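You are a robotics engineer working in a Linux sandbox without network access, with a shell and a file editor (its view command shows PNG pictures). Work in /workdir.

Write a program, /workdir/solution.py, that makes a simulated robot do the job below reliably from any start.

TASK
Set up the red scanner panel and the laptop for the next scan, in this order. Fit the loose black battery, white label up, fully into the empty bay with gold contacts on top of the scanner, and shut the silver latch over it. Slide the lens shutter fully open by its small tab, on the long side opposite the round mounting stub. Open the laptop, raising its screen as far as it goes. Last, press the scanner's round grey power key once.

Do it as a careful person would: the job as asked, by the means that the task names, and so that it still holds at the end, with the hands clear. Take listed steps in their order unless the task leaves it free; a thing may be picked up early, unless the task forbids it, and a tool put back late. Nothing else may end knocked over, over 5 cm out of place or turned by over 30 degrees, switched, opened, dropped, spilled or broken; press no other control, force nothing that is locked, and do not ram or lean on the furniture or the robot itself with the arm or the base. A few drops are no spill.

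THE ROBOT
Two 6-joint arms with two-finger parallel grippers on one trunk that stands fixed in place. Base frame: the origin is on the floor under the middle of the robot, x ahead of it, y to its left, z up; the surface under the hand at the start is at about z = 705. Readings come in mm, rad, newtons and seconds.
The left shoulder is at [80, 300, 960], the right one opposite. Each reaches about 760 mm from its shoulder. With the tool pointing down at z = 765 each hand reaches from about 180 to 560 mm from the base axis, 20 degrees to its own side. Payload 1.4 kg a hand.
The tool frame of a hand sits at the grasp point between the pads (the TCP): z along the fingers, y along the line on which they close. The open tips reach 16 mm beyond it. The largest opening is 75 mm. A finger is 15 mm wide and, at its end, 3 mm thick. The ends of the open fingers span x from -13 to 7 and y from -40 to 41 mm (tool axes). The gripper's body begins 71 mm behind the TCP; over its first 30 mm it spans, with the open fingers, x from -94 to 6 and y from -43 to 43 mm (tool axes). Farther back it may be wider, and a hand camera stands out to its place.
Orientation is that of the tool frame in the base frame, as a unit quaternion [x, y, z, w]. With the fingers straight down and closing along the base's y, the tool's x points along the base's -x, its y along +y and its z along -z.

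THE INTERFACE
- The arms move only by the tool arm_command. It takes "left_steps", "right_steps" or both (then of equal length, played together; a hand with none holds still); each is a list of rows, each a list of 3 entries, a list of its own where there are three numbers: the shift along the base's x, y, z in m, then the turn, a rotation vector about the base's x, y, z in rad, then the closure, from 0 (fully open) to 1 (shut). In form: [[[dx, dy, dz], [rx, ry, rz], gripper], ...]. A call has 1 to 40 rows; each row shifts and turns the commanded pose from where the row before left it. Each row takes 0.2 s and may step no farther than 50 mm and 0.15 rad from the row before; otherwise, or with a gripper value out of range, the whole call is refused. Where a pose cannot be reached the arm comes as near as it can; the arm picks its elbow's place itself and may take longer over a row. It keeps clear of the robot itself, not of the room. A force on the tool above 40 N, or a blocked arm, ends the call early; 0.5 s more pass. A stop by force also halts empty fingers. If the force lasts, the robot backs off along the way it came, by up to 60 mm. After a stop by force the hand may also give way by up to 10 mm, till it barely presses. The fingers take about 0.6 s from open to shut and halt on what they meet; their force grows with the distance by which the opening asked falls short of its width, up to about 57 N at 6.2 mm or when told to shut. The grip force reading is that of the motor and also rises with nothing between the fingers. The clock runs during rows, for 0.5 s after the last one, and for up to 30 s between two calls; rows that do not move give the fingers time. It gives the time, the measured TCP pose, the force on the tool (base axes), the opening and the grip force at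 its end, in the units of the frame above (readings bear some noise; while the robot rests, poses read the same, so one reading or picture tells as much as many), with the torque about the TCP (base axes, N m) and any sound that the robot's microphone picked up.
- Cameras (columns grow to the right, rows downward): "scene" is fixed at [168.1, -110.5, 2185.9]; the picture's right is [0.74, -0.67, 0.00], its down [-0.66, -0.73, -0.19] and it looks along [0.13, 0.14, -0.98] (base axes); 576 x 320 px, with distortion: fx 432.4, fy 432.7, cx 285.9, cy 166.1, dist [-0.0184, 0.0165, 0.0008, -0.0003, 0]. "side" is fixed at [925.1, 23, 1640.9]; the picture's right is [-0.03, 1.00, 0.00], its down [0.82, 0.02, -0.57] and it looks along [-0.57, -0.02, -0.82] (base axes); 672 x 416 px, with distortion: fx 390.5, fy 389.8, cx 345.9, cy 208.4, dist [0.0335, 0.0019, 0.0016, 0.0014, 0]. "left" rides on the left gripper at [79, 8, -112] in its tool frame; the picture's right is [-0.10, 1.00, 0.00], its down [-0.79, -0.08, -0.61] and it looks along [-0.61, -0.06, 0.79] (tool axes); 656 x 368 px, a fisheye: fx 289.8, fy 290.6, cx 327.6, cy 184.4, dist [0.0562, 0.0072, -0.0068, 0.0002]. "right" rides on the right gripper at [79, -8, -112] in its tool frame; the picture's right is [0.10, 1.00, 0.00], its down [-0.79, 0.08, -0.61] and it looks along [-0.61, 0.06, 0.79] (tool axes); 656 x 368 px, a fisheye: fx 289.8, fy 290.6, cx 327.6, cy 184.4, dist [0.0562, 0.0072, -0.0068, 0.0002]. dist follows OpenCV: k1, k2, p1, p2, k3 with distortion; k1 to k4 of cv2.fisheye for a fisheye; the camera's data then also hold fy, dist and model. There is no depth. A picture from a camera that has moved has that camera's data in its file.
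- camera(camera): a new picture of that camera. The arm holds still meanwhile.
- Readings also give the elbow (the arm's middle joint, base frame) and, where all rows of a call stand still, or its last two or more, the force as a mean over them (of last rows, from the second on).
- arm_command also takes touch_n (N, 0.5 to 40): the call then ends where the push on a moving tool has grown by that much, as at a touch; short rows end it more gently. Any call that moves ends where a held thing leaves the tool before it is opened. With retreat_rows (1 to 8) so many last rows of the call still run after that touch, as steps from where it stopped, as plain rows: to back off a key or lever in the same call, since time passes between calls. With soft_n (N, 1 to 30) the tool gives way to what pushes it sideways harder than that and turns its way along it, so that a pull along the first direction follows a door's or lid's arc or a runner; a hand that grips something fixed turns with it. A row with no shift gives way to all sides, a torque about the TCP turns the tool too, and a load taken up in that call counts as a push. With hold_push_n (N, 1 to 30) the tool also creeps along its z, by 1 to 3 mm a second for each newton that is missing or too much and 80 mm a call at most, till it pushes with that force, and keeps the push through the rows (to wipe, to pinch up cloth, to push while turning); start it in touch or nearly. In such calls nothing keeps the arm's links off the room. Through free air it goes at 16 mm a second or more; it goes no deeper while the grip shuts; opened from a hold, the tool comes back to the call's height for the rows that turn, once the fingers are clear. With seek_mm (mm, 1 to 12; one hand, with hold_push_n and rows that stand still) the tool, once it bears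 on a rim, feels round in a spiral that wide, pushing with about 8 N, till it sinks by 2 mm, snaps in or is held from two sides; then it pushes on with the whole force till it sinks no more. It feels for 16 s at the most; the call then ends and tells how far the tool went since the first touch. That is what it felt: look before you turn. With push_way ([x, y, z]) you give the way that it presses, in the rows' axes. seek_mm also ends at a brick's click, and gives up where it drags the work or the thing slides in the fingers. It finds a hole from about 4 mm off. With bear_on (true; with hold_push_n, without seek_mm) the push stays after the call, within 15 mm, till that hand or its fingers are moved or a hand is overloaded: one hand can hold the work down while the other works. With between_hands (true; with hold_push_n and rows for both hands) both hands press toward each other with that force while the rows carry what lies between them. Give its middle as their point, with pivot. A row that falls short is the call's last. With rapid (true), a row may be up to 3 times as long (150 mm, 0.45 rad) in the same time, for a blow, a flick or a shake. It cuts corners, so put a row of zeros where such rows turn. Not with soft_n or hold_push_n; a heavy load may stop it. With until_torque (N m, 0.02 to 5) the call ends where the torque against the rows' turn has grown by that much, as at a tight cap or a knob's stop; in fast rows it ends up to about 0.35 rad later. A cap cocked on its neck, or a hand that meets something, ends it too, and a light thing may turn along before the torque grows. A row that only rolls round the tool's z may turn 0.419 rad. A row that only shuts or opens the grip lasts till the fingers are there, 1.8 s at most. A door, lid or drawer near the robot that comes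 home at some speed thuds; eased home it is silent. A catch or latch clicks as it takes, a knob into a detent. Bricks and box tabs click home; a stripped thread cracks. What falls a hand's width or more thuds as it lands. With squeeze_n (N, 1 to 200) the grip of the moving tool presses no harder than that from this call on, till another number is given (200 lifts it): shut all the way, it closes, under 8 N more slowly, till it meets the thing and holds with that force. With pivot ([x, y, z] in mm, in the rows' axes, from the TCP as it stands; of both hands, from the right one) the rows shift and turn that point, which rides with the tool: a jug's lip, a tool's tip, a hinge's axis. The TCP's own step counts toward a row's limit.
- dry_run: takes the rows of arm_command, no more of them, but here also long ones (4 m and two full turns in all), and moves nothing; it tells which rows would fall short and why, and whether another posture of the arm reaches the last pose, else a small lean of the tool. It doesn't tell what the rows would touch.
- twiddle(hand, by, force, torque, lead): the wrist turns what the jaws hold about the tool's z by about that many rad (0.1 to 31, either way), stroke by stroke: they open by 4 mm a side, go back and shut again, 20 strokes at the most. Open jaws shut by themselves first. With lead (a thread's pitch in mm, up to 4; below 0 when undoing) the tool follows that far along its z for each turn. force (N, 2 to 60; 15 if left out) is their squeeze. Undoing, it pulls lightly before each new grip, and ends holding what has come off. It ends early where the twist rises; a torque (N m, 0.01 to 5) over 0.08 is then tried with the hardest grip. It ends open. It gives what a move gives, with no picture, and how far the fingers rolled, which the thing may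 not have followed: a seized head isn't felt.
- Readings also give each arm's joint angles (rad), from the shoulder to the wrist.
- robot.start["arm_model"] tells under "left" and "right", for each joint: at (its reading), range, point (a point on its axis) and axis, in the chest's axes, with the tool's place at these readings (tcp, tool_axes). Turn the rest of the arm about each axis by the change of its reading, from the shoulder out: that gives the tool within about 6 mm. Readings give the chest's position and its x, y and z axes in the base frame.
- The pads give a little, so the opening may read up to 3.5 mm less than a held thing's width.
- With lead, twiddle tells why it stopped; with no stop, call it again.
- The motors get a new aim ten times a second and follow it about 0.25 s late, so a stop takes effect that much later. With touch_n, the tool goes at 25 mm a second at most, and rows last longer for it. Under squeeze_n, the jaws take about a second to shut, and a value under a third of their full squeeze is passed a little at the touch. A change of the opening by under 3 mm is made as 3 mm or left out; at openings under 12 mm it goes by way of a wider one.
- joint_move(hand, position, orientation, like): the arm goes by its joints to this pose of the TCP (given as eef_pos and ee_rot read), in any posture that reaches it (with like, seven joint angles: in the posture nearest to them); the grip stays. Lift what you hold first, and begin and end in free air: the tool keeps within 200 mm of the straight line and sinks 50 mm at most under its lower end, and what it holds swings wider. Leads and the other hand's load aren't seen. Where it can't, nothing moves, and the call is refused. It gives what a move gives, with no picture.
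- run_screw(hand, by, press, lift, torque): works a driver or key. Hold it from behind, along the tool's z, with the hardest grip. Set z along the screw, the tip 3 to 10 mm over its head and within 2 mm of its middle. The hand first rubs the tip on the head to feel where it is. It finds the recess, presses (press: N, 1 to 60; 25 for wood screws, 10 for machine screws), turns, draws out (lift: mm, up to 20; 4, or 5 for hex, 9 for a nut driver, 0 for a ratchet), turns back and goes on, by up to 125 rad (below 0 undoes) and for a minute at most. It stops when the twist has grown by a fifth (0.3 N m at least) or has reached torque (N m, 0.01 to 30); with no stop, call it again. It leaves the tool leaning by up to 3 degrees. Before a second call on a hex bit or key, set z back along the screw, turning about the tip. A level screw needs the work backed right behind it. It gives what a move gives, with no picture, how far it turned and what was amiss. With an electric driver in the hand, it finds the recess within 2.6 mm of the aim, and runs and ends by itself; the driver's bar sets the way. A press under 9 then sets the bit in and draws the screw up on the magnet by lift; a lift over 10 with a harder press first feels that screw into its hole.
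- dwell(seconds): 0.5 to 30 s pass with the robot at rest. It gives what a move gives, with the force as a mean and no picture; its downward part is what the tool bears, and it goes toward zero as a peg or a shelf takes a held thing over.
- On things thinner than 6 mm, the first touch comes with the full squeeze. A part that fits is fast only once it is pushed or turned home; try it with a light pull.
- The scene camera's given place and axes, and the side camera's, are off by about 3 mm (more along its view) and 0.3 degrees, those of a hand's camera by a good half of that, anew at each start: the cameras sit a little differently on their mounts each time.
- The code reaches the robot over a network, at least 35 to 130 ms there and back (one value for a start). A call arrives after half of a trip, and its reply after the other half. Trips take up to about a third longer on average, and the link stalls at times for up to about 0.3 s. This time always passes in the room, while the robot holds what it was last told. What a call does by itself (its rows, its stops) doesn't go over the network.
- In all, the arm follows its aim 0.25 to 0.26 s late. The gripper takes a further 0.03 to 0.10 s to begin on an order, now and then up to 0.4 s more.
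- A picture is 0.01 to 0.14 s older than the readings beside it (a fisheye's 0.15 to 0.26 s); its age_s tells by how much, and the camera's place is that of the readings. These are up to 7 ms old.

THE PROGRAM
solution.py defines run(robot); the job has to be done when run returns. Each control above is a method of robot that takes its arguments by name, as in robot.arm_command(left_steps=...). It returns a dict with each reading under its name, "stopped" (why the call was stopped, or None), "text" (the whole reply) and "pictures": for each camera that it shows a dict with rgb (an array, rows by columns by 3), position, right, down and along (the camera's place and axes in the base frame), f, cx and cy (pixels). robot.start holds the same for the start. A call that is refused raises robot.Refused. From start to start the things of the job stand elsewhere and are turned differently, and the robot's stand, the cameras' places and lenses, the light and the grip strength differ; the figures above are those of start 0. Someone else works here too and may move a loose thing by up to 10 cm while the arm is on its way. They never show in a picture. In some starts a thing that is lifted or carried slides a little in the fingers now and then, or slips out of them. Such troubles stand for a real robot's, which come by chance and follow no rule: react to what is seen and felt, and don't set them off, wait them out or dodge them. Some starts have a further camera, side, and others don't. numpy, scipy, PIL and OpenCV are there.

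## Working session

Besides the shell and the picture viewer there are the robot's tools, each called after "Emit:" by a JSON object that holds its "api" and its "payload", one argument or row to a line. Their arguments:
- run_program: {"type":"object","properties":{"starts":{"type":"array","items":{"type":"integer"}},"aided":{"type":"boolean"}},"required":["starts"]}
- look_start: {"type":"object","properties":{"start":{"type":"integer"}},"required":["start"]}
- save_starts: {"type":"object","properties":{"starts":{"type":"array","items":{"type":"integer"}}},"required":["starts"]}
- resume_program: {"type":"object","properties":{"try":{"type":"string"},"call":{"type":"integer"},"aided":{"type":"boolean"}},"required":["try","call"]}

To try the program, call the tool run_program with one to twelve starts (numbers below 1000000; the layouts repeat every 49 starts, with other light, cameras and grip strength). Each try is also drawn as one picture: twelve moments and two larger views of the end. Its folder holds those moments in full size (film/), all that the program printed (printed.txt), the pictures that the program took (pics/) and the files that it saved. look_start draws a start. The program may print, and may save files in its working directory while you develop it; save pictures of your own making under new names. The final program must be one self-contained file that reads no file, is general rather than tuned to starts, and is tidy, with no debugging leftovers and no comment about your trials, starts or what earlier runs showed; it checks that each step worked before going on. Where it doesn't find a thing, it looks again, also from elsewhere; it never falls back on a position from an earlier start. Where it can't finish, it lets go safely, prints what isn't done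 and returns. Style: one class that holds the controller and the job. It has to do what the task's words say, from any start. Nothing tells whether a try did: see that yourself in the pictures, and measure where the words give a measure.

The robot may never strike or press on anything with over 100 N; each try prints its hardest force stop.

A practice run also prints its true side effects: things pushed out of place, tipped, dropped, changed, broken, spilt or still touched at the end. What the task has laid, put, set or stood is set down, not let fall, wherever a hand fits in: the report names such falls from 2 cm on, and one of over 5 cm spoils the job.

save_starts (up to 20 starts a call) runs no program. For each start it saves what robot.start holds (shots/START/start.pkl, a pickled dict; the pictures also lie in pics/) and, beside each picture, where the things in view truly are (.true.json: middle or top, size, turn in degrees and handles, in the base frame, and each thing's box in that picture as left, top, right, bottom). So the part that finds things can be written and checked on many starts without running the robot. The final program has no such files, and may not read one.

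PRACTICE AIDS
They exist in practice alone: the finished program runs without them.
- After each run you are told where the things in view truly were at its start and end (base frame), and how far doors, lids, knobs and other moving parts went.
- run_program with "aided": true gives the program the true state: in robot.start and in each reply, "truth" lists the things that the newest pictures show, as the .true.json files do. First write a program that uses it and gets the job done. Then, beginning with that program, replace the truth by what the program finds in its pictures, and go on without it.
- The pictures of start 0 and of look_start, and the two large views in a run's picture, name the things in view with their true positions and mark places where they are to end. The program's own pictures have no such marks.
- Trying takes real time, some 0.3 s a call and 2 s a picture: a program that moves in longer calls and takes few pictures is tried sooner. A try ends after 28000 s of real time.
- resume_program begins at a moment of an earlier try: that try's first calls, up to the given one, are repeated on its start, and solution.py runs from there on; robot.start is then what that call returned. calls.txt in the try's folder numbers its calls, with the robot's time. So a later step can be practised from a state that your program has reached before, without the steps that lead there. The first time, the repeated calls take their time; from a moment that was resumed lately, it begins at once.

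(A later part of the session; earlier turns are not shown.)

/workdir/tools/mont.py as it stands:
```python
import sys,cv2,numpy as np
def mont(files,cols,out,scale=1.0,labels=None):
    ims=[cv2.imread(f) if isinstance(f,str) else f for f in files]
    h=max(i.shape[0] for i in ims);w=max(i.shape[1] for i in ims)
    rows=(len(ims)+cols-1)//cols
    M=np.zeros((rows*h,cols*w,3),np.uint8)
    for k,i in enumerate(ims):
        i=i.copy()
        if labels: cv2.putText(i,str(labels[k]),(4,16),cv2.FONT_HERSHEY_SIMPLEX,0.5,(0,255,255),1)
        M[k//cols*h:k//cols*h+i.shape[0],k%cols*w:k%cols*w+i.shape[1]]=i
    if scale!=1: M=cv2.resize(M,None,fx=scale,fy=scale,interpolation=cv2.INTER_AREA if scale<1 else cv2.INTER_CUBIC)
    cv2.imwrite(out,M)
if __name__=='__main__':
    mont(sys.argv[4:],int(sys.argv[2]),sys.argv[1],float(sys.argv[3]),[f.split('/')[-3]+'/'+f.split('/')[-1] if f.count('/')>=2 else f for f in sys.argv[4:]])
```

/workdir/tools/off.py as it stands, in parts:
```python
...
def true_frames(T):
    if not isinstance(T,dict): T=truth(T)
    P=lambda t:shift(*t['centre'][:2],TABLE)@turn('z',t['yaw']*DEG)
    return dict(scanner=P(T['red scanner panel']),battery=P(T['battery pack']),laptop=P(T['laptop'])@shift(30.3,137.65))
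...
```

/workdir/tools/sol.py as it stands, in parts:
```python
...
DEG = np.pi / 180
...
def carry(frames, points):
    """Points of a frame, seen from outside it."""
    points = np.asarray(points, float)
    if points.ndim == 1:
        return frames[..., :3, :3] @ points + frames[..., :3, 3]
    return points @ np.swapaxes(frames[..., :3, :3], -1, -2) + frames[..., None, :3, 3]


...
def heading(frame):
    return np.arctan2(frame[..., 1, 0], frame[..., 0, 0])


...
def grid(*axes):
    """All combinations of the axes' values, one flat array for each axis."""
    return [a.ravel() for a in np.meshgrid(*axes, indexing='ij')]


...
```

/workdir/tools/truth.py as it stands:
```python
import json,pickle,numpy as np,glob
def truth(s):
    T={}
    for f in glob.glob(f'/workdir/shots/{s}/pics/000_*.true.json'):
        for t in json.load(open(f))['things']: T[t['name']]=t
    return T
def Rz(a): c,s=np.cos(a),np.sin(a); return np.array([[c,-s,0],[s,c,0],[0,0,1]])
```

```bash
cd /workdir; cat src/70_controls.py src/75_laptop.py src/90_job.py
```

```text
    # --------------------------------------------------------- latch, shutter and key

    def plan_slide(self, points, ways, touch, moved):
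        """The hand and its poses, in the scanner's frame, that come down beside a part and push it along the points.

        Each point gives the tips' lowest height. The first pose hovers, the second stands short of the first point.
        """
        scanner = self.frame('scanner')
        turns = turn('z', -heading(scanner)) @ leaning((0, 8, 16, 30, 45, 60))
        poses = shift(z=tip_lead(turns, [-UP])) @ touching(points, ways, turns)
        start = at(-12 * ways[0]) @ poses[:, :1]
        paths = np.concatenate([shift(z=45) @ start, start, poses], 1)
        moved = {name: scanner @ frames[[0, 0, *range(len(points))]] for name, frames in moved.items()}
        cost = 12 * angle_between(turns[:, :3, 2], -UP) + 0.25 * tip_lead(turns, ways).max(1)
        hand, index = self.best_path(scanner @ paths, cost, 0, touch=touch, moved=moved)
        return hand and (hand, paths[index], ways)

    def slide(self, hand, path, ways):
        """Comes down beside a part of the scanner, pushes it along the path, and draws back."""
        self.calibrate(hand)
        self.travel(hand, self.frame('scanner') @ path[0], 0)
        for height in (22, 0):
            self.check_scanner(hand)
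            self.settle(hand, self.frame('scanner') @ shift(z=height) @ path[1], 2, 3)
        scanner = self.frame('scanner')
        self.heard = ''
        self.push(hand, scanner @ path[2:], ways @ scanner[:3, :3].T, 6, beyond=7, level=True)
        self.relax(hand)
        self.doubt('scanner', NUDGED)
        back = at(scanner[:3, :3] @ [8, 0, 4]) @ self.tool(hand)
        self.move(hand, back, shift(z=45) @ back, pace=12)

    def plan_latch(self):
        bars = LATCH_PIVOT @ turn('z', np.linspace(min(self.value('latch'), 80 * DEG), LATCH_SHUT + 2 * DEG, 6))
        return self.plan_slide(carry(bars, [42, -3, 106]), bars[:, :3, 1], ('bar', 'fin'), {'latch': bars})

    def shut_latch(self):
        """Swings the latch over the battery; it is shut if it was heard to take or is seen there."""
        for _ in range(3):
            self.bring_within_reach('scanner', self.plan_latch)
            self.slide(*self.plan_latch())
            taken = 'click' in self.heard
            self.assume('latch', LATCH_SHUT, 0.05)
            sweep = carry(LATCH_PIVOT, [[0, 0, 103], [50, 0, 103], [0, 50, 103]])
            angle = self.measure(next(self.scanner_views(sweep)), 'latch', np.arange(0, 93, 2) * DEG)
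            self.note('latch %.0f' % (angle / DEG), None)
            if angle > LATCH_SHUT - (20 if taken else 3) * DEG:
                self.assume('latch', LATCH_SHUT, 0.02)
                return True
        return False

    def plan_shutter(self):
        tabs = shift(y=np.linspace(min(self.value('shutter'), 28), SHUTTER_TRAVEL + 2, 3))
        plans = (self.plan_slide(carry(tabs, point), tabs[:, :3, 1], ('tab',), {'shutter': tabs})
                 for point in ([133, 7, 36], [135, 7, 43]))
        return next(filter(None, plans), None)

    def see_shutter(self):
        view = next(self.scanner_views([[141, 10, 53], [141, 46, 53]], EAST + UP))
        self.measure(view, 'shutter', np.arange(0, 37, 0.5))
        self.note('shutter %.1f' % self.value('shutter'), None)

    def open_shutter(self):
        """Pushes the tab against its stop and sees that it is there."""
        for least in SHUTTER_TRAVEL - np.array([0.6, 1.1, 2.1]):
            self.bring_within_reach('scanner', *[self.plan_key] * (not self.key_touched),
                                    lambda: self.value('shutter') > least or self.plan_shutter())
            if self.value('shutter') <= least:
                self.slide(*self.plan_shutter())
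                self.assume('shutter', SHUTTER_TRAVEL - 3, 3)
                self.see_shutter()
            if self.value('shutter') > least:
                return True
        return False

    def plan_key(self, leans=(0, 8, 16)):
        """The hand and its pose, in the scanner's frame, with the shut tips on the power key.

        The hand stands about upright: when it leans, its soft wrist lets the key bounce.
        """
        scanner = self.frame('scanner')
        turns = turn('z', -heading(scanner)) @ leaning(leans)
        poses = touching(POWER_KEY, -UP[None], turns)
        paths = scanner @ shift(z=np.array([45, 0])) @ poses
        hand, index = self.best_path(paths, 30 * angle_between(turns[:, :3, 2], -UP), 0,
                                     touch=('strip', 'scanner'), margin=2)
        return hand and (hand, poses[index, 0])

    def plan_far_key(self):
        return self.plan_key() or self.plan_key((22, 28)) or self.plan_key((40, 50))

    def display_lit(self):
        """Whether the scanner's display, which is black while it is off, shines blue; a second view confirms a no."""
        for _, view in zip(range(2), self.scanner_views(DISPLAY[::7])):
            pixels = project(view, carry(inverse(self.camera_frame(view)) @ self.frame('scanner'), DISPLAY))
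            blue = -sample(view['planes'][GOLD], pixels)[sample(view['free'], pixels) > 0.9]
            self.note('display %d %s' % (len(blue), np.round(np.percentile(np.r_[blue, 0], (25, 50, 75)), 2)), None)
            if (blue > 0.045).sum() > 0.6 * max(len(blue), 30):
                return True
        return False

    def press_power_key(self):
        """Presses the key; a further try is made only while the display is seen to stay dark."""
        for _ in range(3):
            if self.key_touched and self.display_lit():
                return True
            self.bring_within_reach('scanner', self.plan_key, self.plan_far_key)
            self.press(*self.plan_far_key())
        return self.display_lit()

    def press(self, hand, pose):
        """Presses the key to its bottom in one go and lets go of it smartly, so that it switches only once.

        The softer the arm is, the faster its aim has to move for the force to rise briskly.
        """
        self.calibrate(hand)
        self.travel(hand, self.frame('scanner') @ shift(z=45) @ pose, 0)
        for height in (22, 10):
            self.check_scanner(hand)
            self.settle(hand, self.frame('scanner') @ shift(z=height) @ pose, 1.5, 3)
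        down = self.frame('scanner') @ shift(z=-2) @ pose
        self.note('key %.0f' % (angle_between(pose[:3, 2], -UP) / DEG), False, hand, down)
        self.heard, self.key_touched = '', True
        aims, pressure = self.aims(hand, [down]), self.give(hand, -8 * UP)
        pace = np.clip(3.2 * softness(hand, self.joints(hand), UP), 6, 17)
        if self.play(hand, aims + [aims[-1] + pressure], pace) and 'click' not in self.heard:
            self.play(hand, [self.aim[hand] + pressure / 2], pace)
        self.note('key', False, hand, down)
        aim = forward(hand, self.aim[hand])
        inward = unit((arm_frames(hand, self.aim[hand])[0] - aim)[:3, 3] * [1, 1, 0])
        self.play(hand, [backward(hand, at(115 * UP + 20 * inward) @ aim)], 140, still=3, rapid=True)
        self.note('key', False, hand, down)
        self.doubt('scanner', NUDGED)

    # ------------------------------------------------------------------------- laptop

    def see_laptop(self):
        """Measures the laptop from where a hand camera sees the whole screen; tries other views if it does not."""
        eye, known = None, (self.state.copy(), self.spread.copy(), dict(self.anchor))
        for angle in (self.value('lid'), self.value('lid'), 25 * DEG, 75 * DEG):
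            self.assume('lid', angle, 3 * DEG)
            lid = self.frame('lid')
            way = -lid[:3, 2] - self.frame('laptop')[:3, 1]
            way[2] = max(way[2], 0)
            view = self.inspect(carry(lid, EDGES['screen']['point'][::4] - 2 * UP), way, (380, 460, 540), shun=eye)
            eye = self.camera_frame(view)[:3, 3]
            if self.see_fixed('laptop') and self.scan(view, 'lid', np.arange(12, 136, 6) * DEG, 3 * DEG, 'screen'):
                return
            self.state, self.spread, self.anchor = known[0].copy(), known[1].copy(), dict(known[2])
        raise RuntimeError('the laptop is not to be seen')

    def lid_strokes(self, angles):
        """Ways to push the lid through the angles: poses in the laptop's frame, and scores by hand, way and angle."""
        laptop, lids = self.frame('laptop'), HINGE @ turn('x', -angles)
        turns = turn('z', -heading(laptop)) @ leaning((50, 65, 75, 85, 95), 30)
        turns = turns[turns[:, 1, 2] > 0.35]
        spots = np.column_stack(grid(np.linspace(-186, 186, 7), (-242, -210, -170, -135, -110, -88), [-3.5]))
        poses = np.concatenate([touching(carry(lids, spot), lids[:, :3, 2], turns) for spot in spots])
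        slant = angle_between(poses[..., :3, 2], lids[:, :3, 2])
        force = lid_moment(angles) / np.repeat(-spots[:, 1], len(turns))[:, None]
        scores = np.full((len(SIDE),) + force.shape, -np.inf)
        for side, hand in enumerate(SIDE):
            rows = np.arange(len(poses))
            for k, way in enumerate(lid_ways(angles) @ laptop[:3, :3].T):
                rows = rows[(slant[rows, k] < 78 * DEG) & (force[rows, k] < 12)]
                paths = laptop @ at(np.outer((0, -25) if k == 0 else [0], lids[k, :3, 2])) @ poses[rows, k, None]
                scores[side, rows, k] = self.rate(hand, paths, 0, ('lid',), {'lid': laptop @ lids[k]}, 2,
                                                  force[rows, k, None, None] * way) - 6 * slant[rows, k] - force[rows, k]
                rows = rows[np.isfinite(scores[side, rows, k])]
        return poses, np.minimum.accumulate(scores, -1)

    def lid_within_reach(self):
        """Whether both the next and the last stretch of the lid's way can be pushed."""
        now, end = self.value('lid'), LID_STOP + 3 * DEG
        return all(np.isfinite(self.lid_strokes(np.linspace(*stretch, 2))[1][..., -1].max())
                   for stretch in ((end, max(now, 115 * DEG)), (now, min(now + 15 * DEG, end))))

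    def reach_lid(self):
        """Brings the lid within reach by sliding the laptop, or the scanner if that has been slid into the way."""
        if 'scanner' in self.home and not self.lid_within_reach():
            with self.supposing('scanner', self.home['scanner']):
                in_the_way = self.lid_within_reach()
            if in_the_way:
                self.bring_within_reach('scanner', self.plan_key, self.lid_within_reach)
        self.bring_within_reach('laptop', self.lid_within_reach)

    def raise_lid(self):
        """Pushes the lid from inside as far as one stroke can; True if that stroke was aimed beyond the stop."""
        now, end = self.value('lid'), LID_STOP + 3 * DEG
        angles = np.linspace(now, end, int(abs(end - now) / (5 * DEG)) + 2)
        poses, scores = self.lid_strokes(angles)
        scores += 40 * angles + 10 * (angles == end) + [[[3 * self.is_out(hand)]] for hand in SIDE]
        scores[..., 0] = -np.inf
        if not np.isfinite(scores.max()):
            raise RuntimeError('the lid is out of reach')
        side, index, last = np.unravel_index(scores.argmax(), scores.shape)
        hand, path, angles = list(SIDE)[side], poses[index, :last + 1], angles[:last + 1]
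        self.note('stroke %s %s %s' % (hand, np.round(angles[[0, -1]] / DEG), self.rel(HINGE @ turn('x', -angles[0]), path[0] @ TIP)), None)
        hover = at(-25 * turn('x', -now)[:3, 2]) @ path[0]
        self.calibrate(hand)
        self.travel(hand, self.frame('laptop') @ hover, 0)
        laptop, first = self.frame('laptop'), (inverse(HINGE) @ path[0] @ TIP)[1:3, 3]
        self.settle(hand, laptop @ hover, 4, 2)
        load = lid_moment(now) / norm(first)
        self.push(hand, laptop @ path, lid_ways(angles) @ laptop[:3, :3].T, load + 5, 1.2 * load)
        tip = self.tool(hand) @ TIP
        self.relax(hand)
        self.doubt('laptop', [6, 6, 0, 0, 0, 0.03])
        self.see_fixed('laptop')
        tip = (inverse(self.frame('laptop') @ HINGE) @ tip)[1:3, 3]
        self.assume('lid', now + np.arctan2(*tip) - np.arctan2(*first), 3 * DEG)
        self.note('lid by tip %.1f' % (self.value('lid') / DEG), None)
        self.move(hand, at(-30 * self.frame('lid')[:3, 2]) @ self.tool(hand))
        return angles[-1] == end

    def open_laptop(self):
        """Raises the lid, stroke by stroke, till it is seen at its stop."""
        pushed_home = False
        for _ in range(9):
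            self.see_laptop()
            self.note('lid %.1f laptop %s' % (self.value('lid') / DEG, self.rel(np.eye(4), self.frame('laptop') @ shift(-30.3, -137.65))), None)
            if self.value('lid') > LID_STOP - (3 if pushed_home else 1) * DEG:
                self.put_back('laptop')
                return True
            self.reach_lid()
            pushed_home = self.raise_lid()
        return False

    # ---------------------------------------------------------------------------- job

    def recover(self):
        """Lets go of all, the battery on the table or the scanner, takes the hands away and looks again."""
        for hand in filter(self.is_out, SIDE):
            self.relax(hand)
            if self.holder == hand:
                self.put_aside(hand)
            elif self.closure[hand] == 1 and self.width(hand) > 3:
                self.grip(hand, min(self.width(hand) + 20, OPEN))
            self.park(hand)
        for name in filter(self.anchor.__contains__, ('scanner', 'laptop')):
            self.see_fixed(name)

    def attempt(self, step):
        """Does a step, and begins it anew after a mishap; True once it is seen to be done."""
        for _ in range(3):
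            try:
                return step()
            except (RuntimeError, self.robot.Refused) as mishap:
                print('Mishap:', mishap)
            try:
                self.recover()
            except (RuntimeError, self.robot.Refused) as mishap:
                print('Mishap:', mishap)
        return False

    def do_job(self):
        steps = {'find the scanner and the laptop': self.survey,
                 'fit the battery': self.fit_battery,
                 'shut the latch': self.shut_latch,
                 'open the shutter': self.open_shutter,
                 'open the laptop': self.open_laptop,
                 'press the power key': self.press_power_key}
        for name, step in steps.items():
            if not self.attempt(step):
                break
            self.done.append(name)
            self.note('DONE ' + name, None)
        left = list(steps)[len(self.done):]
        left += [f'slide the {name} back to its place' for name in list(self.home)
                 if not self.attempt(lambda: self.put_back(name))]
        for hand in SIDE:
            self.attempt(lambda: self.park(hand))
        print('Not done: ' + ', '.join(left) if left else 'All is done.')


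def run(robot):
    ScanSetup(robot).do_job()
```

```bash
cd /workdir; cat src/80_drag.py; cat tools/build.sh; cat exp/all.py; cat tools/allplans; cat tools/allbacks
```

```text
    # ------------------------------------------------- sliding the scanner or the laptop

    def pinches(self, name):
        """Where a hand can take hold of a thing, in its frame: (point, directions, tool poses, opening, parts).

        The shutter's tab is moved only in ways that keep it against its stop, unless its turn has come.
        """
        if name == 'laptop':
            swivel, flip = grid(np.arange(-45, 46, 15) * DEG, (0, np.pi))
            turns = turn('z', swivel) @ turn('x', -np.pi / 2) @ turn('z', flip)
            edges = HINGE @ turn('x', -self.value('lid')) @ shift(np.array([-180, -120, 0, 120, 180]), -254, 2.5)
            return [(edge[:3, 3], range(-135, -44, 15), edge @ turns, 50, ('lid',))
                    for edge in edges if self.value('lid') < 45 * DEG]
        pitch, flip = grid(np.arange(20, 61, 10) * DEG, (0, np.pi))
        turns = turn('y', pitch) @ turn('z', flip) @ DOWN
        stub, tab = np.array([-105, 0, 36]), np.array([126, 11 + self.value('shutter'), 40])
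        is_next, is_open = self.value('latch') > LATCH_SHUT / 2, self.value('shutter') > SHUTTER_TRAVEL / 2
        ways = range(30, 151, 15) if is_open else range(-60, 21 if is_next else -19, 10)
        return [(stub, range(132, 229, 12), at(stub) @ turn('z', np.pi) @ turns, OPEN, ('stub',)),
                (tab, ways, touching(tab, -EAST[None], turns)[:, 0], 32, ('tab', 'scanner'))]

    def walls(self, name):
        """Where the shut tips can push a thing, well away from its corners; as in pinches.

        A low lid is in the way of the hand. The shutter's plate, which would slide, covers its side but for one end.
        """
        any_way = (-14, 0, 14)
        if name == 'laptop' and self.value('lid') < 60 * DEG:
            return []
        if name == 'laptop':
            spots = [((x, -284, 20), 90, any_way) for x in range(-120, 121, 60)] + [((-204, -245, 20), 0, any_way)]
            spots += [((172 * end, -284, 20), 90, np.add(any_way, 14 * end)) for end in (-1, 1)]
            spots += [((204, y, 20), 180, any_way) for y in (-235, -140, -45)]
        else:
            spots = [((123, -136 if self.value('shutter') > SHUTTER_TRAVEL / 2 else 134, 42), 180, any_way)]
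            spots += [((-68, y, 40), 0, any_way) for y in (-120, -65, 65, 120)] + [((-121, 0, 38), 0, range(-21, 22, 7))]
            spots += [((x, 160 * end, 40), -90 * end, any_way) for x in (-20, 25, 75) for end in (-1, 1)]
        turns, holds = leaning((20, 35, 50, 65), 30), []
        for point, inward, slants in spots:
            way = turn('z', inward * DEG)[None, :3, 0]
            poses = touching(np.array(point), way, turns[turns[:, :3, 2] @ way[0] > 0.25])[:, 0]
            holds.append((np.array(point), np.add(inward, slants), poses, 0, ('scanner', 'strip', 'stub', 'base')))
        return holds

    def strokes(self, name, holds, worst):
        """The free strokes that leave a thing less far out of place than worst, the best first."""
        here, strokes = self.frame(name), []
        home = self.home.get(name, here)
        for hold in holds:
            for direction in np.array(hold[1]) * DEG:
                path, force = slid(name, hold[0], direction, 26)
                gaps, away = self.room_around(name, here @ path), displacement(name, home, here @ path)
                free = (np.minimum.accumulate(gaps) > min(gaps[0], 15) - 2) & (away < worst) & (np.abs(heading(path)) < 41 * DEG)
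                prices = away + 0.5 * self.useless.count(tuple(hold[0]))
                prices += overhang(home, here @ path) / 25 * (name == 'scanner')
                strokes += [(prices[k], path[:k + 1], direction, force, hold) for k in range(2, len(path)) if free[k]]
        return [stroke[1:] for stroke in sorted(strokes, key=lambda stroke: stroke[0])]

    def plan_drag(self, name, holds, plans=(), worst=np.inf, spare=3):
        """The best stroke that a hand can make, such that the plans can be made from spare steps before its end."""
        here, frames, hopeless = self.frame(name), self.frames(), set()
        vain = np.empty((0, 1, 4, 4))
        for path, direction, force, (point, _, poses, opening, touch) in self.strokes(name, holds, worst):
            ends = here @ path[[max(-1 - spare, -len(path)), -1]]
            if (*point, direction) in hopeless or (displacement(name, vain, ends) < 0.1).any():
                continue
            way, marks = turn('z', direction)[:3, 0], path[[0, 0, 0, len(path) // 2, -1]]
            hover = poses @ shift(z=-45) if opening else at(40 * UP - 20 * way) @ poses
            paths = here @ marks @ np.stack([hover, poses if opening else at(-20 * way) @ poses] + [poses] * 3, 1)
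            moved = {rider: here @ marks @ inverse(here) @ frames[rider] for rider in self.riders(name)}
            load = force * (way + 0.4 * UP * (opening > 0 and here[0, :3] @ way < 0))
            hand, index = self.best_path(paths, 0, opening, touch=touch, moved=moved, margin=2,
                                         loads=(here @ marks)[:, :3, :3] @ load)
            if hand is None:
                hopeless.add((*point, direction))
                continue
            for end in ends:
                with self.supposing(name, end):
                    possible = all(plan() for plan in reversed(plans))
                if not possible:
                    vain = np.vstack([vain, [[end]]])
                    break
            else:
                return hand, point, hover[index], poses[index], opening, path, load
        return None

    def drag(self, name, hand, point, hover, pose, opening, path, load):
        """Takes hold of a thing, or sets the shut tips against it, slides it along the path, and finds it again."""
        self.note('drag %s %s hold %s load %s to %s' % (name, hand, self.rel(np.eye(4), pose), np.round(load, 1), self.rel(FOOTING[name][0], path[-1] @ FOOTING[name][0])), None)
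        self.calibrate(hand)
        self.travel(hand, self.frame(name) @ hover, opening)
        if name == 'scanner':
            self.check_scanner(hand)
        else:
            self.correct(self.look(hand), 'screen', share=0.8, least=30)
        here, way = self.frame(name), unit(load)
        self.home.setdefault(name, here)
        self.settle(hand, here @ hover, 3, 1)
        self.settle(hand, here @ at(-15 * way * (not opening)) @ pose, 2, 3)
        if opening:
            self.grip(hand, 0)
        if not opening or self.width(hand) > 3:
            tools = here @ path @ (inverse(here) @ self.tool(hand) if opening else pose)
            self.push(hand, tools, (here @ path)[:, :3, :3] @ way, 30, 0.8 * norm(load), level=not opening)
            self.relax(hand)
            self.place(name, here @ path[norm((tools - self.tool(hand))[:, :3, 3]).argmin()], [12, 12, 1, 0, 0, 0.1])
        if opening:
            self.grip(hand, opening)
        back = self.tool(hand) @ inverse(pose) @ hover
        self.move(hand, back if opening else at(-20 * self.frame(name)[:3, :3] @ way) @ self.tool(hand), back)
        if name == 'scanner':
            self.find_scanner_again(hand)
            if point[0] > 100:
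                self.see_shutter()
        else:
            self.doubt('lid', 4 * DEG)
            self.see_laptop()
        if displacement(name, here, self.frame(name)) < 0.15:
            self.useless.append(tuple(point))
        self.note('dragged %s; from home %s' % (self.rel(here @ FOOTING[name][0], self.frame(name) @ FOOTING[name][0]), self.rel(self.home[name] @ FOOTING[name][0], self.frame(name) @ FOOTING[name][0])), None)

    def find_scanner_again(self, hand):
        """Finds the scanner after a slide, by the fixed cameras and then from near by."""
        self.see_fixed('scanner')
        self.doubt('scanner', NUDGED)
        self.calibrated.discard(hand)
        self.calibrate(hand)

    def bring_within_reach(self, name, *plans):
        """Slides a thing, as little as is needed, till all the plans can be made, or at least the last ones.

        If it can be helped, the scanner is not slid into the way to a lid that is still to be raised.
        """
        for _ in range(3):
            if all(plan() for plan in plans):
                return
            guard = name == 'scanner' and self.value('lid') < 90 * DEG and self.lid_within_reach()
            wishes, stroke = (self.lid_within_reach,) * guard + plans, None
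            while not stroke and not all(plan() for plan in wishes):
                choices = [(self.pinches(name), wishes, np.inf, spare) for spare in (3, 2, 1)]
                choices += [(self.walls(name), wishes, self.away(name) + 1.5)]
                stroke = next(filter(None, (self.plan_drag(name, *choice) for choice in choices)), None)
                wishes = wishes[1:]
            if not stroke:
                break
            self.drag(name, *stroke)
        if not plans[-1]():
            raise RuntimeError(f'the {name} is out of reach')

    def away(self, name):
        return displacement(name, self.home[name], self.frame(name)) if name in self.home else 0.0

    def put_back(self, name):
        """Slides a thing that has been moved back to where it stood; True once it is near there."""
        for _ in range(8):
            away = self.away(name)
            stroke = away > 0.66 and self.plan_drag(name, self.walls(name) + self.pinches(name), worst=away - 0.12)
            if not stroke:
                break
            self.drag(name, *stroke)
            if 'open the shutter' in self.done and self.value('shutter') < SHUTTER_TRAVEL - 2.1:
                self.open_shutter()
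        return away < 0.95
#!/bin/bash
# build.sh [experiment]: concatenates src/*.py (and the debug class plus an experiment) into solution.py
cd /workdir; cat src/*.py | grep -v '^ *self\.note(' > tools/sol.py
if [ -n "$1" ]; then cat src/*.py tools/dbg.py $1 > solution.py; else cp tools/sol.py solution.py; fi
python3 -m py_compile solution.py
def run(robot): guarded(robot, job)
def job(j):
    j.do_job()
    for c in j.fixed_cameras: j.look(c)
#!/bin/bash
cd /workdir; tools/build.sh; cd tools; A=(${@:-$(seq 0 48)}); a=(); b=(); for i in ${!A[@]}; do if ((i%2)); then a+=(${A[i]}); else b+=(${A[i]}); fi; done
export OMP_NUM_THREADS=1 OPENBLAS_NUM_THREADS=1
(timeout 560 python3 plans.py ${a[@]} > /tmp/p0 2>&1 &  timeout 560 python3 plans.py ${b[@]} > /tmp/p1 2>&1; wait); sort -n /tmp/p0 /tmp/p1 | sed 's/\.\([] ]\)/\1/g; s/  */ /g'
#!/bin/bash
cd /workdir; tools/build.sh; cd tools; export OMP_NUM_THREADS=1 OPENBLAS_NUM_THREADS=1
(timeout 560 python3 backs.py $1 ${2:-8 17 18 34} > /tmp/p0 2>&1 &  timeout 560 python3 backs.py $1 ${3:-27 29 36 47} > /tmp/p1 2>&1; wait); sort -n /tmp/p0 /tmp/p1 | sed 's/\.\([] ]\)/\1/g; s/  */ /g; s/\[ /[/g'
```

```bash
cd /workdir; tools/lg 049_start328 | cut -c1-330 | grep -v 'push ' | head -90; cat tools/backs.py; cat tools/plans.py
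```

```text
/workdir/runs/049_start328; pick label right pitch -10 [ 0 0 29] ; 
drag scanner right [141.6 11] load [11.7 -6.7 5.4] to [ 94.2 -96.9 0 0 0 -31.6] t47;  !! right 92.3 None ;  !! right 93.6 None ; shutter 2.0 t104; 
dragged [110.4 -77.1 -2 -0.4 0.4 -39 ]; from home [110.4 -77.1 -2 -0.4 0.4 -39 ] t104; pick label right pitch 0 [ 0 0 28] ; DONE fit the battery t140; latch 92 t170; DONE shut the latch t170; shutter 36.5 t197; DONE open the shutter t197; 
lid 30.0 laptop [389.6 265.1 705.6 0 0 2.5] t201; 
stroke right [30 99] [-186 -242 -7 -63.7 -25.7 13.4] t201; 
lid 98.9 laptop [389 264.4 705.6 0 0 2.4] t246; 
stroke left [ 99 133] [-124 -242 -5.4 -20.9 -16.5 -144.4] t246; 
lid 128.9 laptop [389.5 265.4 705.4 -0 0 2.3] t300; DONE open the laptop t300; display 68 [0.09 0.12 0.27] t320; DONE press the power key t320; 
drag scanner right [ 82.3 176] load [ -3.6 -14.5 0 ] to [-15.6 -57.5 0 0 0 -2.3] t320; 
dragged [-19.7 -15.9 -0.5 0.2 -0.1 -8.2]; from home [ 82.8 -72.7 -1.6 -0.6 -0.1 -44.8] t360; 
drag scanner right [ 32.3 176] load [ -3.5 -13.9 0 ] to [ -7.1 -35.6 0 0 0 5.4] t360; 
dragged [ 0.2 -0.1 -0 0.1 -0.1 0.1]; from home [ 82.8 -72.8 -1.6 -0.6 -0.2 -44.8] t394; 
drag scanner right [-12.7 175] load [ -3 -12.1 0 ] to [ -5.1 -33.9 0 0 0 10.9] t394; 
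dragged [ 0 0.1 0.1 0.1 -0.1 0.1]; from home [ 82.7 -72.6 -1.5 -0.5 -0.2 -44.7] t427; 
drag scanner right [ 82.3 176] load [ -3.6 -14.5 0 ] to [-12.8 -48 0 0 0 -1.9] t427; 
dragged [ 0.2 -0.2 -0.3 0.2 -0 0 ]; from home [ 82.7 -72.7 -1.8 -0.6 -0.3 -44.7] t460; 
drag scanner right [140.4 47.5] load [-8 8 0] to [-8.4 7.8 0 0 0 4.6] t460; shutter 30.5 t490; 
dragged [-8.5 7.8 0.3 -0.2 -0.1 3.6]; from home [ 81.5 -60.8 -2.5 -0.6 0.5 -41.2] t490; shutter 36.0 t516; 
drag scanner right [ 32.3 176] load [ -3.5 -13.9 0 ] to [ -7.1 -35.6 0 0 0 5.4] t516; 
dragged [-0.9 -2.1 0.6 0.1 -0.3 0.5]; from home [ 79.7 -61.6 -1.4 -0.5 0.3 -40.6] t550; 
drag scanner right [141.6 47] load [-8.1 8.1 0 ] to [-8.5 7.8 0 0 0 4.6] t550; shutter 30.5 t578; 
dragged [-8.4 7.7 -0.5 -0.1 -0.3 4 ]; from home [ 78 -50 -2.7 -0.7 0.5 -36.7] t578; shutter 36.5 t605; 
drag scanner right [ -8.9 173.6] load [ -3 -12.1 0 ] to [ -4.6 -27.1 0 0 0 8.7] t605; 
dragged [-1.5 -0.5 -0.3 0.1 -0.4 0.5]; from home [ 76.6 -50.1 -2.5 -0.6 0.5 -36.1] t633; 
Not done: slide the scanner back to its place; 
"""offline: put-back of the scanner under noisy strokes, from the places that the pulls leave it at"""
from plans import *
CASES={8:(-33,58,-25),17:(94,-48,-21),18:(173,-144,-40),27:(-197,82,-24),29:(217,-20,-22),34:(90,-90,-30),36:(79,22,5),47:(213,-81,-19)}
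for s in map(int,sys.argv[2:]):
  for seed in range(int(sys.argv[1])):
    j=job(s); R=np.random.default_rng(seed); C=FOOTING['scanner'][0]
    j.place('battery',j.frame('scanner')@BAY,[1]*6,'scanner'); j.assume('latch',np.pi/2,0.1); j.assume('shutter',34,0.1); j.assume('lid',LID_STOP,0.1)
    j.key_touched=True
    home=j.home['scanner']=j.frame('scanner'); c=np.array(CASES[s])+R.normal(0,1,3)*[8,8,4]*(seed>0)
    j.place('scanner',home@C@shift(*c[:2])@turn('z',c[2]*DEG)@inverse(C),[1]*6); y=[]
    def drag(name,hand,point,hover,pose,opening,path,load):
        D=inverse(C)@path[-1]@C; d=D[:2,3]*R.uniform(0.8,1.0)+R.normal(0,0.08,2)*norm(D[:2,3]); a=heading(D)*R.uniform(0.6,1.2)+R.normal(0,0.03)*norm(d)/50
        j.place(name,j.frame(name)@C@shift(*d)@turn('z',a)@inverse(C),[1]*6); y.append(float(overhang(home,j.frame(name))))
        j.log+=' %s%s@%d>%s'%(hand[0],np.round(point[:2]),round(np.arctan2(load[1],load[0])/DEG),rel(home@C,j.frame(name)@C))
    j.drag=drag
    o=step(j,'back',j.put_back,'scanner')
    print(s,'%.2f'%displacement('scanner',home,j.frame('scanner')),'over %.0f'%max(y+[0]),o,flush=True)
"""offline: which plans exist per layout, and which drags would be chosen (drags are taken to go as planned)"""
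from off import *
def rel(a,b):
    D=inverse(a)@b; return np.round([*D[:2,3],heading(D)/DEG])
def job(s):
    j=shot(s); F=true_frames(s); j.log=''
    for n in F: j.place(n,F[n],[1]*6)
    for h in SIDE: j.read[h]=PARK.copy()
    def drag(name,hand,point,hover,pose,opening,path,load):
        home=j.home.setdefault(name,j.frame(name)); C=FOOTING[name][0]
        j.place(name,j.frame(name)@path[-1],[1]*6)
        j.log+=' %s%s@%d>%s=%.1f'%(hand[0],np.round(point[:2]),round(np.arctan2(load[1],load[0])/DEG),rel(home@C,j.frame(name)@C),displacement(name,home,j.frame(name)))
    j.drag=drag
    return j
def step(j,tag,f,*a):
    t=time.time(); j.log=''
    try:
        if f(*a) is False and len(a)==1: j.log+=' STUCK'
    except RuntimeError: j.log+=' NONE'
    return ' | %s%s%s'%(tag,j.log,'(%.0fs)'%(time.time()-t) if time.time()-t>4 else '') if j.log else ''
def carried(j,p):
    if not p: return ' NOCARRY'
    hand,g,goal=p
    j.place('battery',j.frame('scanner')@BAY if goal is None else goal,[1]*6,'scanner' if goal is None or goal[2,3]>745 else 'room')
    return ' %s%.0f%s'%(hand[0],np.arcsin(-GRASPS[g][2,0])/DEG,'' if goal is None else '>stop')
if __name__=='__main__':
  for s in map(int,sys.argv[1:]):
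    j=job(s); o='%2d'%s; B=j.bring_within_reach; plans=j.plan_key,j.plan_shutter,j.plan_carry
    need=[bool(p()) for p in plans]
    if not need[2]:
        o+=' far%s'%np.int32(need)+carried(j,j.plan_stow())
        o+=step(j,'bay',B,'scanner',*plans)
    for _ in range(4):
        p=j.plan_carry(); o+=carried(j,p)
        if not p or p[2] is None: break
    j.place('battery',j.frame('scanner')@BAY,[1]*6,'scanner')
    o+=step(j,'latch',B,'scanner',j.plan_latch); j.assume('latch',np.pi/2,0.1)
    o+=step(j,'tab',B,'scanner',j.plan_key,j.plan_shutter); j.assume('shutter',34,0.1)
    o+=step(j,'lid',j.reach_lid); j.assume('lid',LID_STOP,0.1)
    o+=step(j,'back',j.put_back,'laptop')
    o+=step(j,'key',B,'scanner',j.plan_key,j.plan_far_key)
    o+=step(j,'back',j.put_back,'scanner')
    print(o,flush=True)
```

```bash
cd /workdir; cat tools/dbg.py
```

```text
import pickle, time
np.set_printoptions(suppress=True)
class Dbg(ScanSetup):
    def __init__(s, robot):
        s.views = []; s.T = []; s.t0 = time.time()
        if 'scene' not in robot.start['pictures']: robot.start['pictures']['scene'] = None
        s.truth = {}
        class Tap:
            def __getattr__(_, k): return getattr(robot, k)
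            def camera(_, **kw):
                r = robot.camera(**kw)
                s.truth.update({t['name']: t for t in r.get('truth') or []}); return r
        super().__init__(Tap())
    def look(s, camera):
        v = super().look(camera)
        s.views.append(dict(pic={k: x for k, x in v.items() if k not in ('planes', 'free')}, **s.snapshot()))
        return v
    def snapshot(s):
        d = {k: x for k, x in s.__dict__.items() if k not in ('robot', 'views', 'T', 't0')}
        d['readings'] = {k: x for k, x in s.readings.items() if k not in ('pictures', 'truth', 'arm_model')}
        return pickle.loads(pickle.dumps(d))
    def correct(s, view, *names, **kw):
        m = s.match(view, *names); ok = super().correct(view, *names, **kw)
        print('  see', len(s.views) - 1, view['name'], names, '%.2f' % m[0], m[1], ok)
        return ok
    def play(s, hand, *a, **kw):
        ok = super().play(hand, *a, **kw)
        s.T.append((hand, s.readings['t'], s.aim[hand].copy(), s.read[hand].copy(), s.readings[hand + '_ft_force'], s.readings[hand + '_ft_torque'], s.width(hand)))
        extra = [l for l in s.readings['text'].split('\n') if l.split(':')[0] not in s.readings and l.strip()]
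        if extra or not ok: print('  !!', hand, s.readings['t'], s.readings['stopped'], ' | '.join(extra)[:300])
        return ok
    def take_readings(s, r):
        if r.get('heard'): print('  HEARD', r['t'], r['heard'])
        super().take_readings(r)
    def show(s, hand, pose=None, tag=''):
        r = s.readings; o = '%s %s t%.0f' % (tag, hand[0], r['t'])
        if pose is not None: o += ' err %s %s' % (np.round((s.tool(hand) - pose)[:3, 3], 1), np.round(rotation_between(pose, s.tool(hand)) / DEG, 1))
        print(o, 'F', r[hand + '_ft_force'], 'w', r[hand + '_width'], r[hand + '_finger_force'])
    def rel(s, a, b):
        D = inverse(a) @ b
        return np.round(np.r_[D[:3, 3], Rotation.from_matrix(D[:3, :3]).as_rotvec() / DEG], 1)
    def dump(s):
        s.views.append(dict(pic=None, **s.snapshot())); pickle.dump(s.views, open('views.pkl', 'wb')); pickle.dump(s.T, open('calls.pkl', 'wb'))
    def note(s, tag, see=True, hand=None, pose=None):
        if see is None: return print(tag, 't%.0f' % s.readings['t'])
        if hand: return s.show(hand, pose, tag)
        if see: s.see_held(s.holder); s.show(s.holder)
        print(tag, 'in bay', s.rel(s.frame('scanner') @ BAY, s.frame('battery')))
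    def pick(s, hand, index):
        grasp = GRASPS[index]; print('pick', s.face, hand, 'pitch %.0f' % (np.arcsin(-grasp[2, 0]) / DEG), grasp[:3, 3].round(0), 'battery at', s.rel(np.eye(4), s.frame('battery'))); return super().pick(hand, index)
    def set_down(s, hand, pose):
        print('set down at', s.rel(s.frame('scanner'), pose)); return super().set_down(hand, pose)
    def scan(s, view, name, *a):
        ok = super().scan(view, name, *a); m = s.match(view, *a[2:]); T = s.truth
        print('  scan', name, ok, '%.2f %d' % m[:2], 'value %.1f' % (s.value(name) / (1 if name == 'shutter' else DEG)))
        if name == 'lid': print('       laptop', s.rel(np.eye(4), s.frame('laptop') @ shift(-30.3, -137.65))[[0, 1, 5]], *(('TRUE', T['laptop lid']['now'], T['laptop']['centre'][:2], T['laptop']['yaw'], T['laptop']['tilt']) if 'laptop lid' in T else ()))
        return ok
    def detect(s, view, name, *a, **kw):
        ok = super().detect(view, name, *a, **kw)
        if (name in ('scanner', 'laptop') and not ok) or (name in ROLLS and ok) or (name == 'flank'): print('  detect', view['name'], name, ok)
        return ok
def guarded(robot, job):
    j = Dbg(robot)
    try: job(j)
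    except Exception:
        import traceback, sys; traceback.print_exc(file=sys.stdout)
    j.dump(); print('\n' * 2500)
def resumed(robot, run, t, job):
    """goes on from the state kept with the last picture at robot time t"""
    V = pickle.load(open(f'/workdir/runs/{run}/views.pkl', 'rb'))
    d = [d for d in V if abs(d['readings']['t'] - t) < 0.06][0]
    robot.start['pictures'] = {'scene': None}
    j = Dbg(robot); truth = j.truth
    j.__dict__.update({k: x for k, x in d.items() if k != 'pic'}); j.truth = truth
    try: job(j)
    except Exception:
        import traceback, sys; traceback.print_exc(file=sys.stdout)
    j.dump(); print('\n' * 2500)
```

```bash
cd /workdir; tools/allplans 8 17 18 27 29 34 36 47 14 19 24 30 32 33 39 3 | cut -c1-400; tools/py <<'E'
from off import *
for s in (8,17,18,27,29,34,36,47,14,19,24,30,32,33,39,3):
    F=true_frames(s); S=F['scanner']
    feet=carry(S,np.column_stack(grid((-45,100),(-140,140),[0])))
    print(s,np.round(S[:2,3]),round(heading(S)/DEG),'feet',np.round(feet[:,:2]).tolist(),'laptop',np.round(F['laptop'][:2,3]),round(heading(F['laptop'])/DEG),'bat',np.round(F['battery'][:2,3]))
E
```

```text
 3 l20
 8 r0 | tab r[-105 0]@132>[-33 58 -25]=1.5(8s) | back r[-121 0]@-21>[ 26 11 -10]=0.6
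14 l-20>stop l20
17 far[0 1 0] r-10>stop | bay l[126 11]@-20>[112 -68 -23]=2.6(33s) r0 | back r[126 45]@150>[ 28 -10 13]=0.7 l[ 123 -136]@166>[-5 -5 -1]=0.1
18 far[0 1 0] r40>stop | bay r[126 11]@-20>[ 173 -144 -40]=4.4(31s) r-10>stop r0 | back r[126 45]@150>[ 98 -57 1]=2.3 l[ 123 -136]@166>[ 39 -26 -27]=1.1 r[126 45]@150>[ 9 8 -12]=0.4
19 l-30>stop l0
24 l-30
27 far[1 0 0] r40>stop | bay r[-105 0]@168>[-200 87 -23]=4.4(14s) r10 | back r[-121 0]@-14>[-6 7 6]=0.2
29 far[0 1 0] r-30>stop | bay l[126 11]@-30>[ 67 -57 -20]=1.7(89s) r10>stop r40 | tab l[126 11]@20>[229 -37 -5]=4.6(21s) | back l[ 123 -136]@166>[157 22 -45]=3.4 r[ 25 160]@-104>[ 61 -60 -26]=1.6 r[126 45]@105>[49 26 11]=1.1 r[126 45]@150>[36 30 16]=0.9 r[ 123 -136]@-166>[30 26 11]=0.7 r[ 75 160]@-104>[28 6 11]=0.6
30 l-20>stop l20
32 l-20>stop l20
33 l-30>stop l0
34 far[1 1 0] r-10>stop | bay r[126 11]@-30>[ 90 -90 -30]=2.4(7s) r0 | back l[ 123 -136]@166>[ 63 -54 -48]=1.9 r[-20 160]@-104>[ 29 -77 -35]=1.6 r[126 45]@135>[-6 -5 -3]=0.1
36 r-30 | tab r[126 11]@20>[79 35 8]=1.7(30s) | back r[ 75 160]@-104>[74 -4 7]=1.5 l[ 123 -136]@180>[ 30 -0 -17]=0.7 r[-20 160]@-104>[ 21 -19 -10]=0.5
39 l-30
47 far[0 1 0] r40>stop | bay r[126 11]@-20>[118 -74 -24]=2.7(254s) r0>stop r-30 | tab r[126 11]@20>[224 -73 -14]=4.7(24s) | back r[126 45]@150>[120 -26 26]=2.6 l[ 123 -136]@166>[ 32 -16 -11]=0.7 r[126 45]@150>[ 6 3 -0]=0.1
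8 [ 630. -183.] 77 feet [[756.0, -258.0], [483.0, -195.0], [789.0, -117.0], [516.0, -54.0]] laptop [405. 403.] 3 bat [ 350. -150.]
17 [ 613. -125.] 178 feet [[663.0, 13.0], [653.0, -266.0], [518.0, 18.0], [508.0, -261.0]] laptop [405. 403.] 3 bat [ 350. -150.]
18 [ 711. -145.] -162 feet [[711.0, 2.0], [797.0, -264.0], [573.0, -43.0], [659.0, -309.0]] laptop [505. 403.] 3 bat [ 450. -150.]
27 [ 668. -145.] 12 feet [[653.0, -291.0], [595.0, -17.0], [795.0, -261.0], [737.0, 13.0]] laptop [505. 403.] 3 bat [ 450. -150.]
29 [ 701. -149.] 164 feet [[783.0, -27.0], [706.0, -296.0], [643.0, 13.0], [566.0, -256.0]] laptop [505. 403.] 3 bat [ 450. -150.]
34 [ 608. -133.] -135 feet [[541.0, -2.0], [739.0, -200.0], [438.0, -105.0], [636.0, -303.0]] laptop [405. 403.] 3 bat [ 350. -150.]
36 [ 603. -156.] 162 feet [[689.0, -37.0], [603.0, -303.0], [551.0, 8.0], [465.0, -258.0]] laptop [405. 403.] 3 bat [ 350. -150.]
47 [ 727. -144.] -179 feet [[770.0, -3.0], [774.0, -283.0], [625.0, -6.0], [629.0, -286.0]] laptop [505. 403.] 3 bat [ 450. -150.]
14 [427. 122.] -136 feet [[362.0, 254.0], [557.0, 53.0], [258.0, 153.0], [452.0, -48.0]] laptop [642. 635.] -42 bat [212. 283.]
19 [404. 114.] 91 feet [[545.0, 71.0], [265.0, 67.0], [542.0, 216.0], [262.0, 212.0]] laptop [642. 635.] -42 bat [212. 283.]
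24 [481.  19.] 121 feet [[624.0, 53.0], [384.0, -92.0], [549.0, 177.0], [309.0, 33.0]] laptop [642. 635.] -42 bat [212. 283.]
30 [399.  76.] -111 feet [[284.0, 168.0], [546.0, 68.0], [232.0, 33.0], [494.0, -68.0]] laptop [642. 635.] -42 bat [212. 283.]
32 [436. 154.] -150 feet [[405.0, 298.0], [545.0, 55.0], [279.0, 225.0], [419.0, -17.0]] laptop [642. 706.] -42 bat [212. 354.]
33 [438.  97.] 97 feet [[582.0, 69.0], [305.0, 35.0], [565.0, 213.0], [287.0, 179.0]] laptop [642. 635.] -42 bat [212. 283.]
39 [462.  59.] 103 feet [[609.0, 47.0], [336.0, -16.0], [576.0, 188.0], [303.0, 125.0]] laptop [642. 635.] -42 bat [212. 283.]
3 [323. -22.] 147 feet [[437.0, 71.0], [284.0, -164.0], [315.0, 150.0], [163.0, -85.0]] laptop [ 847. -288.] -132 bat [495. 141.]
```

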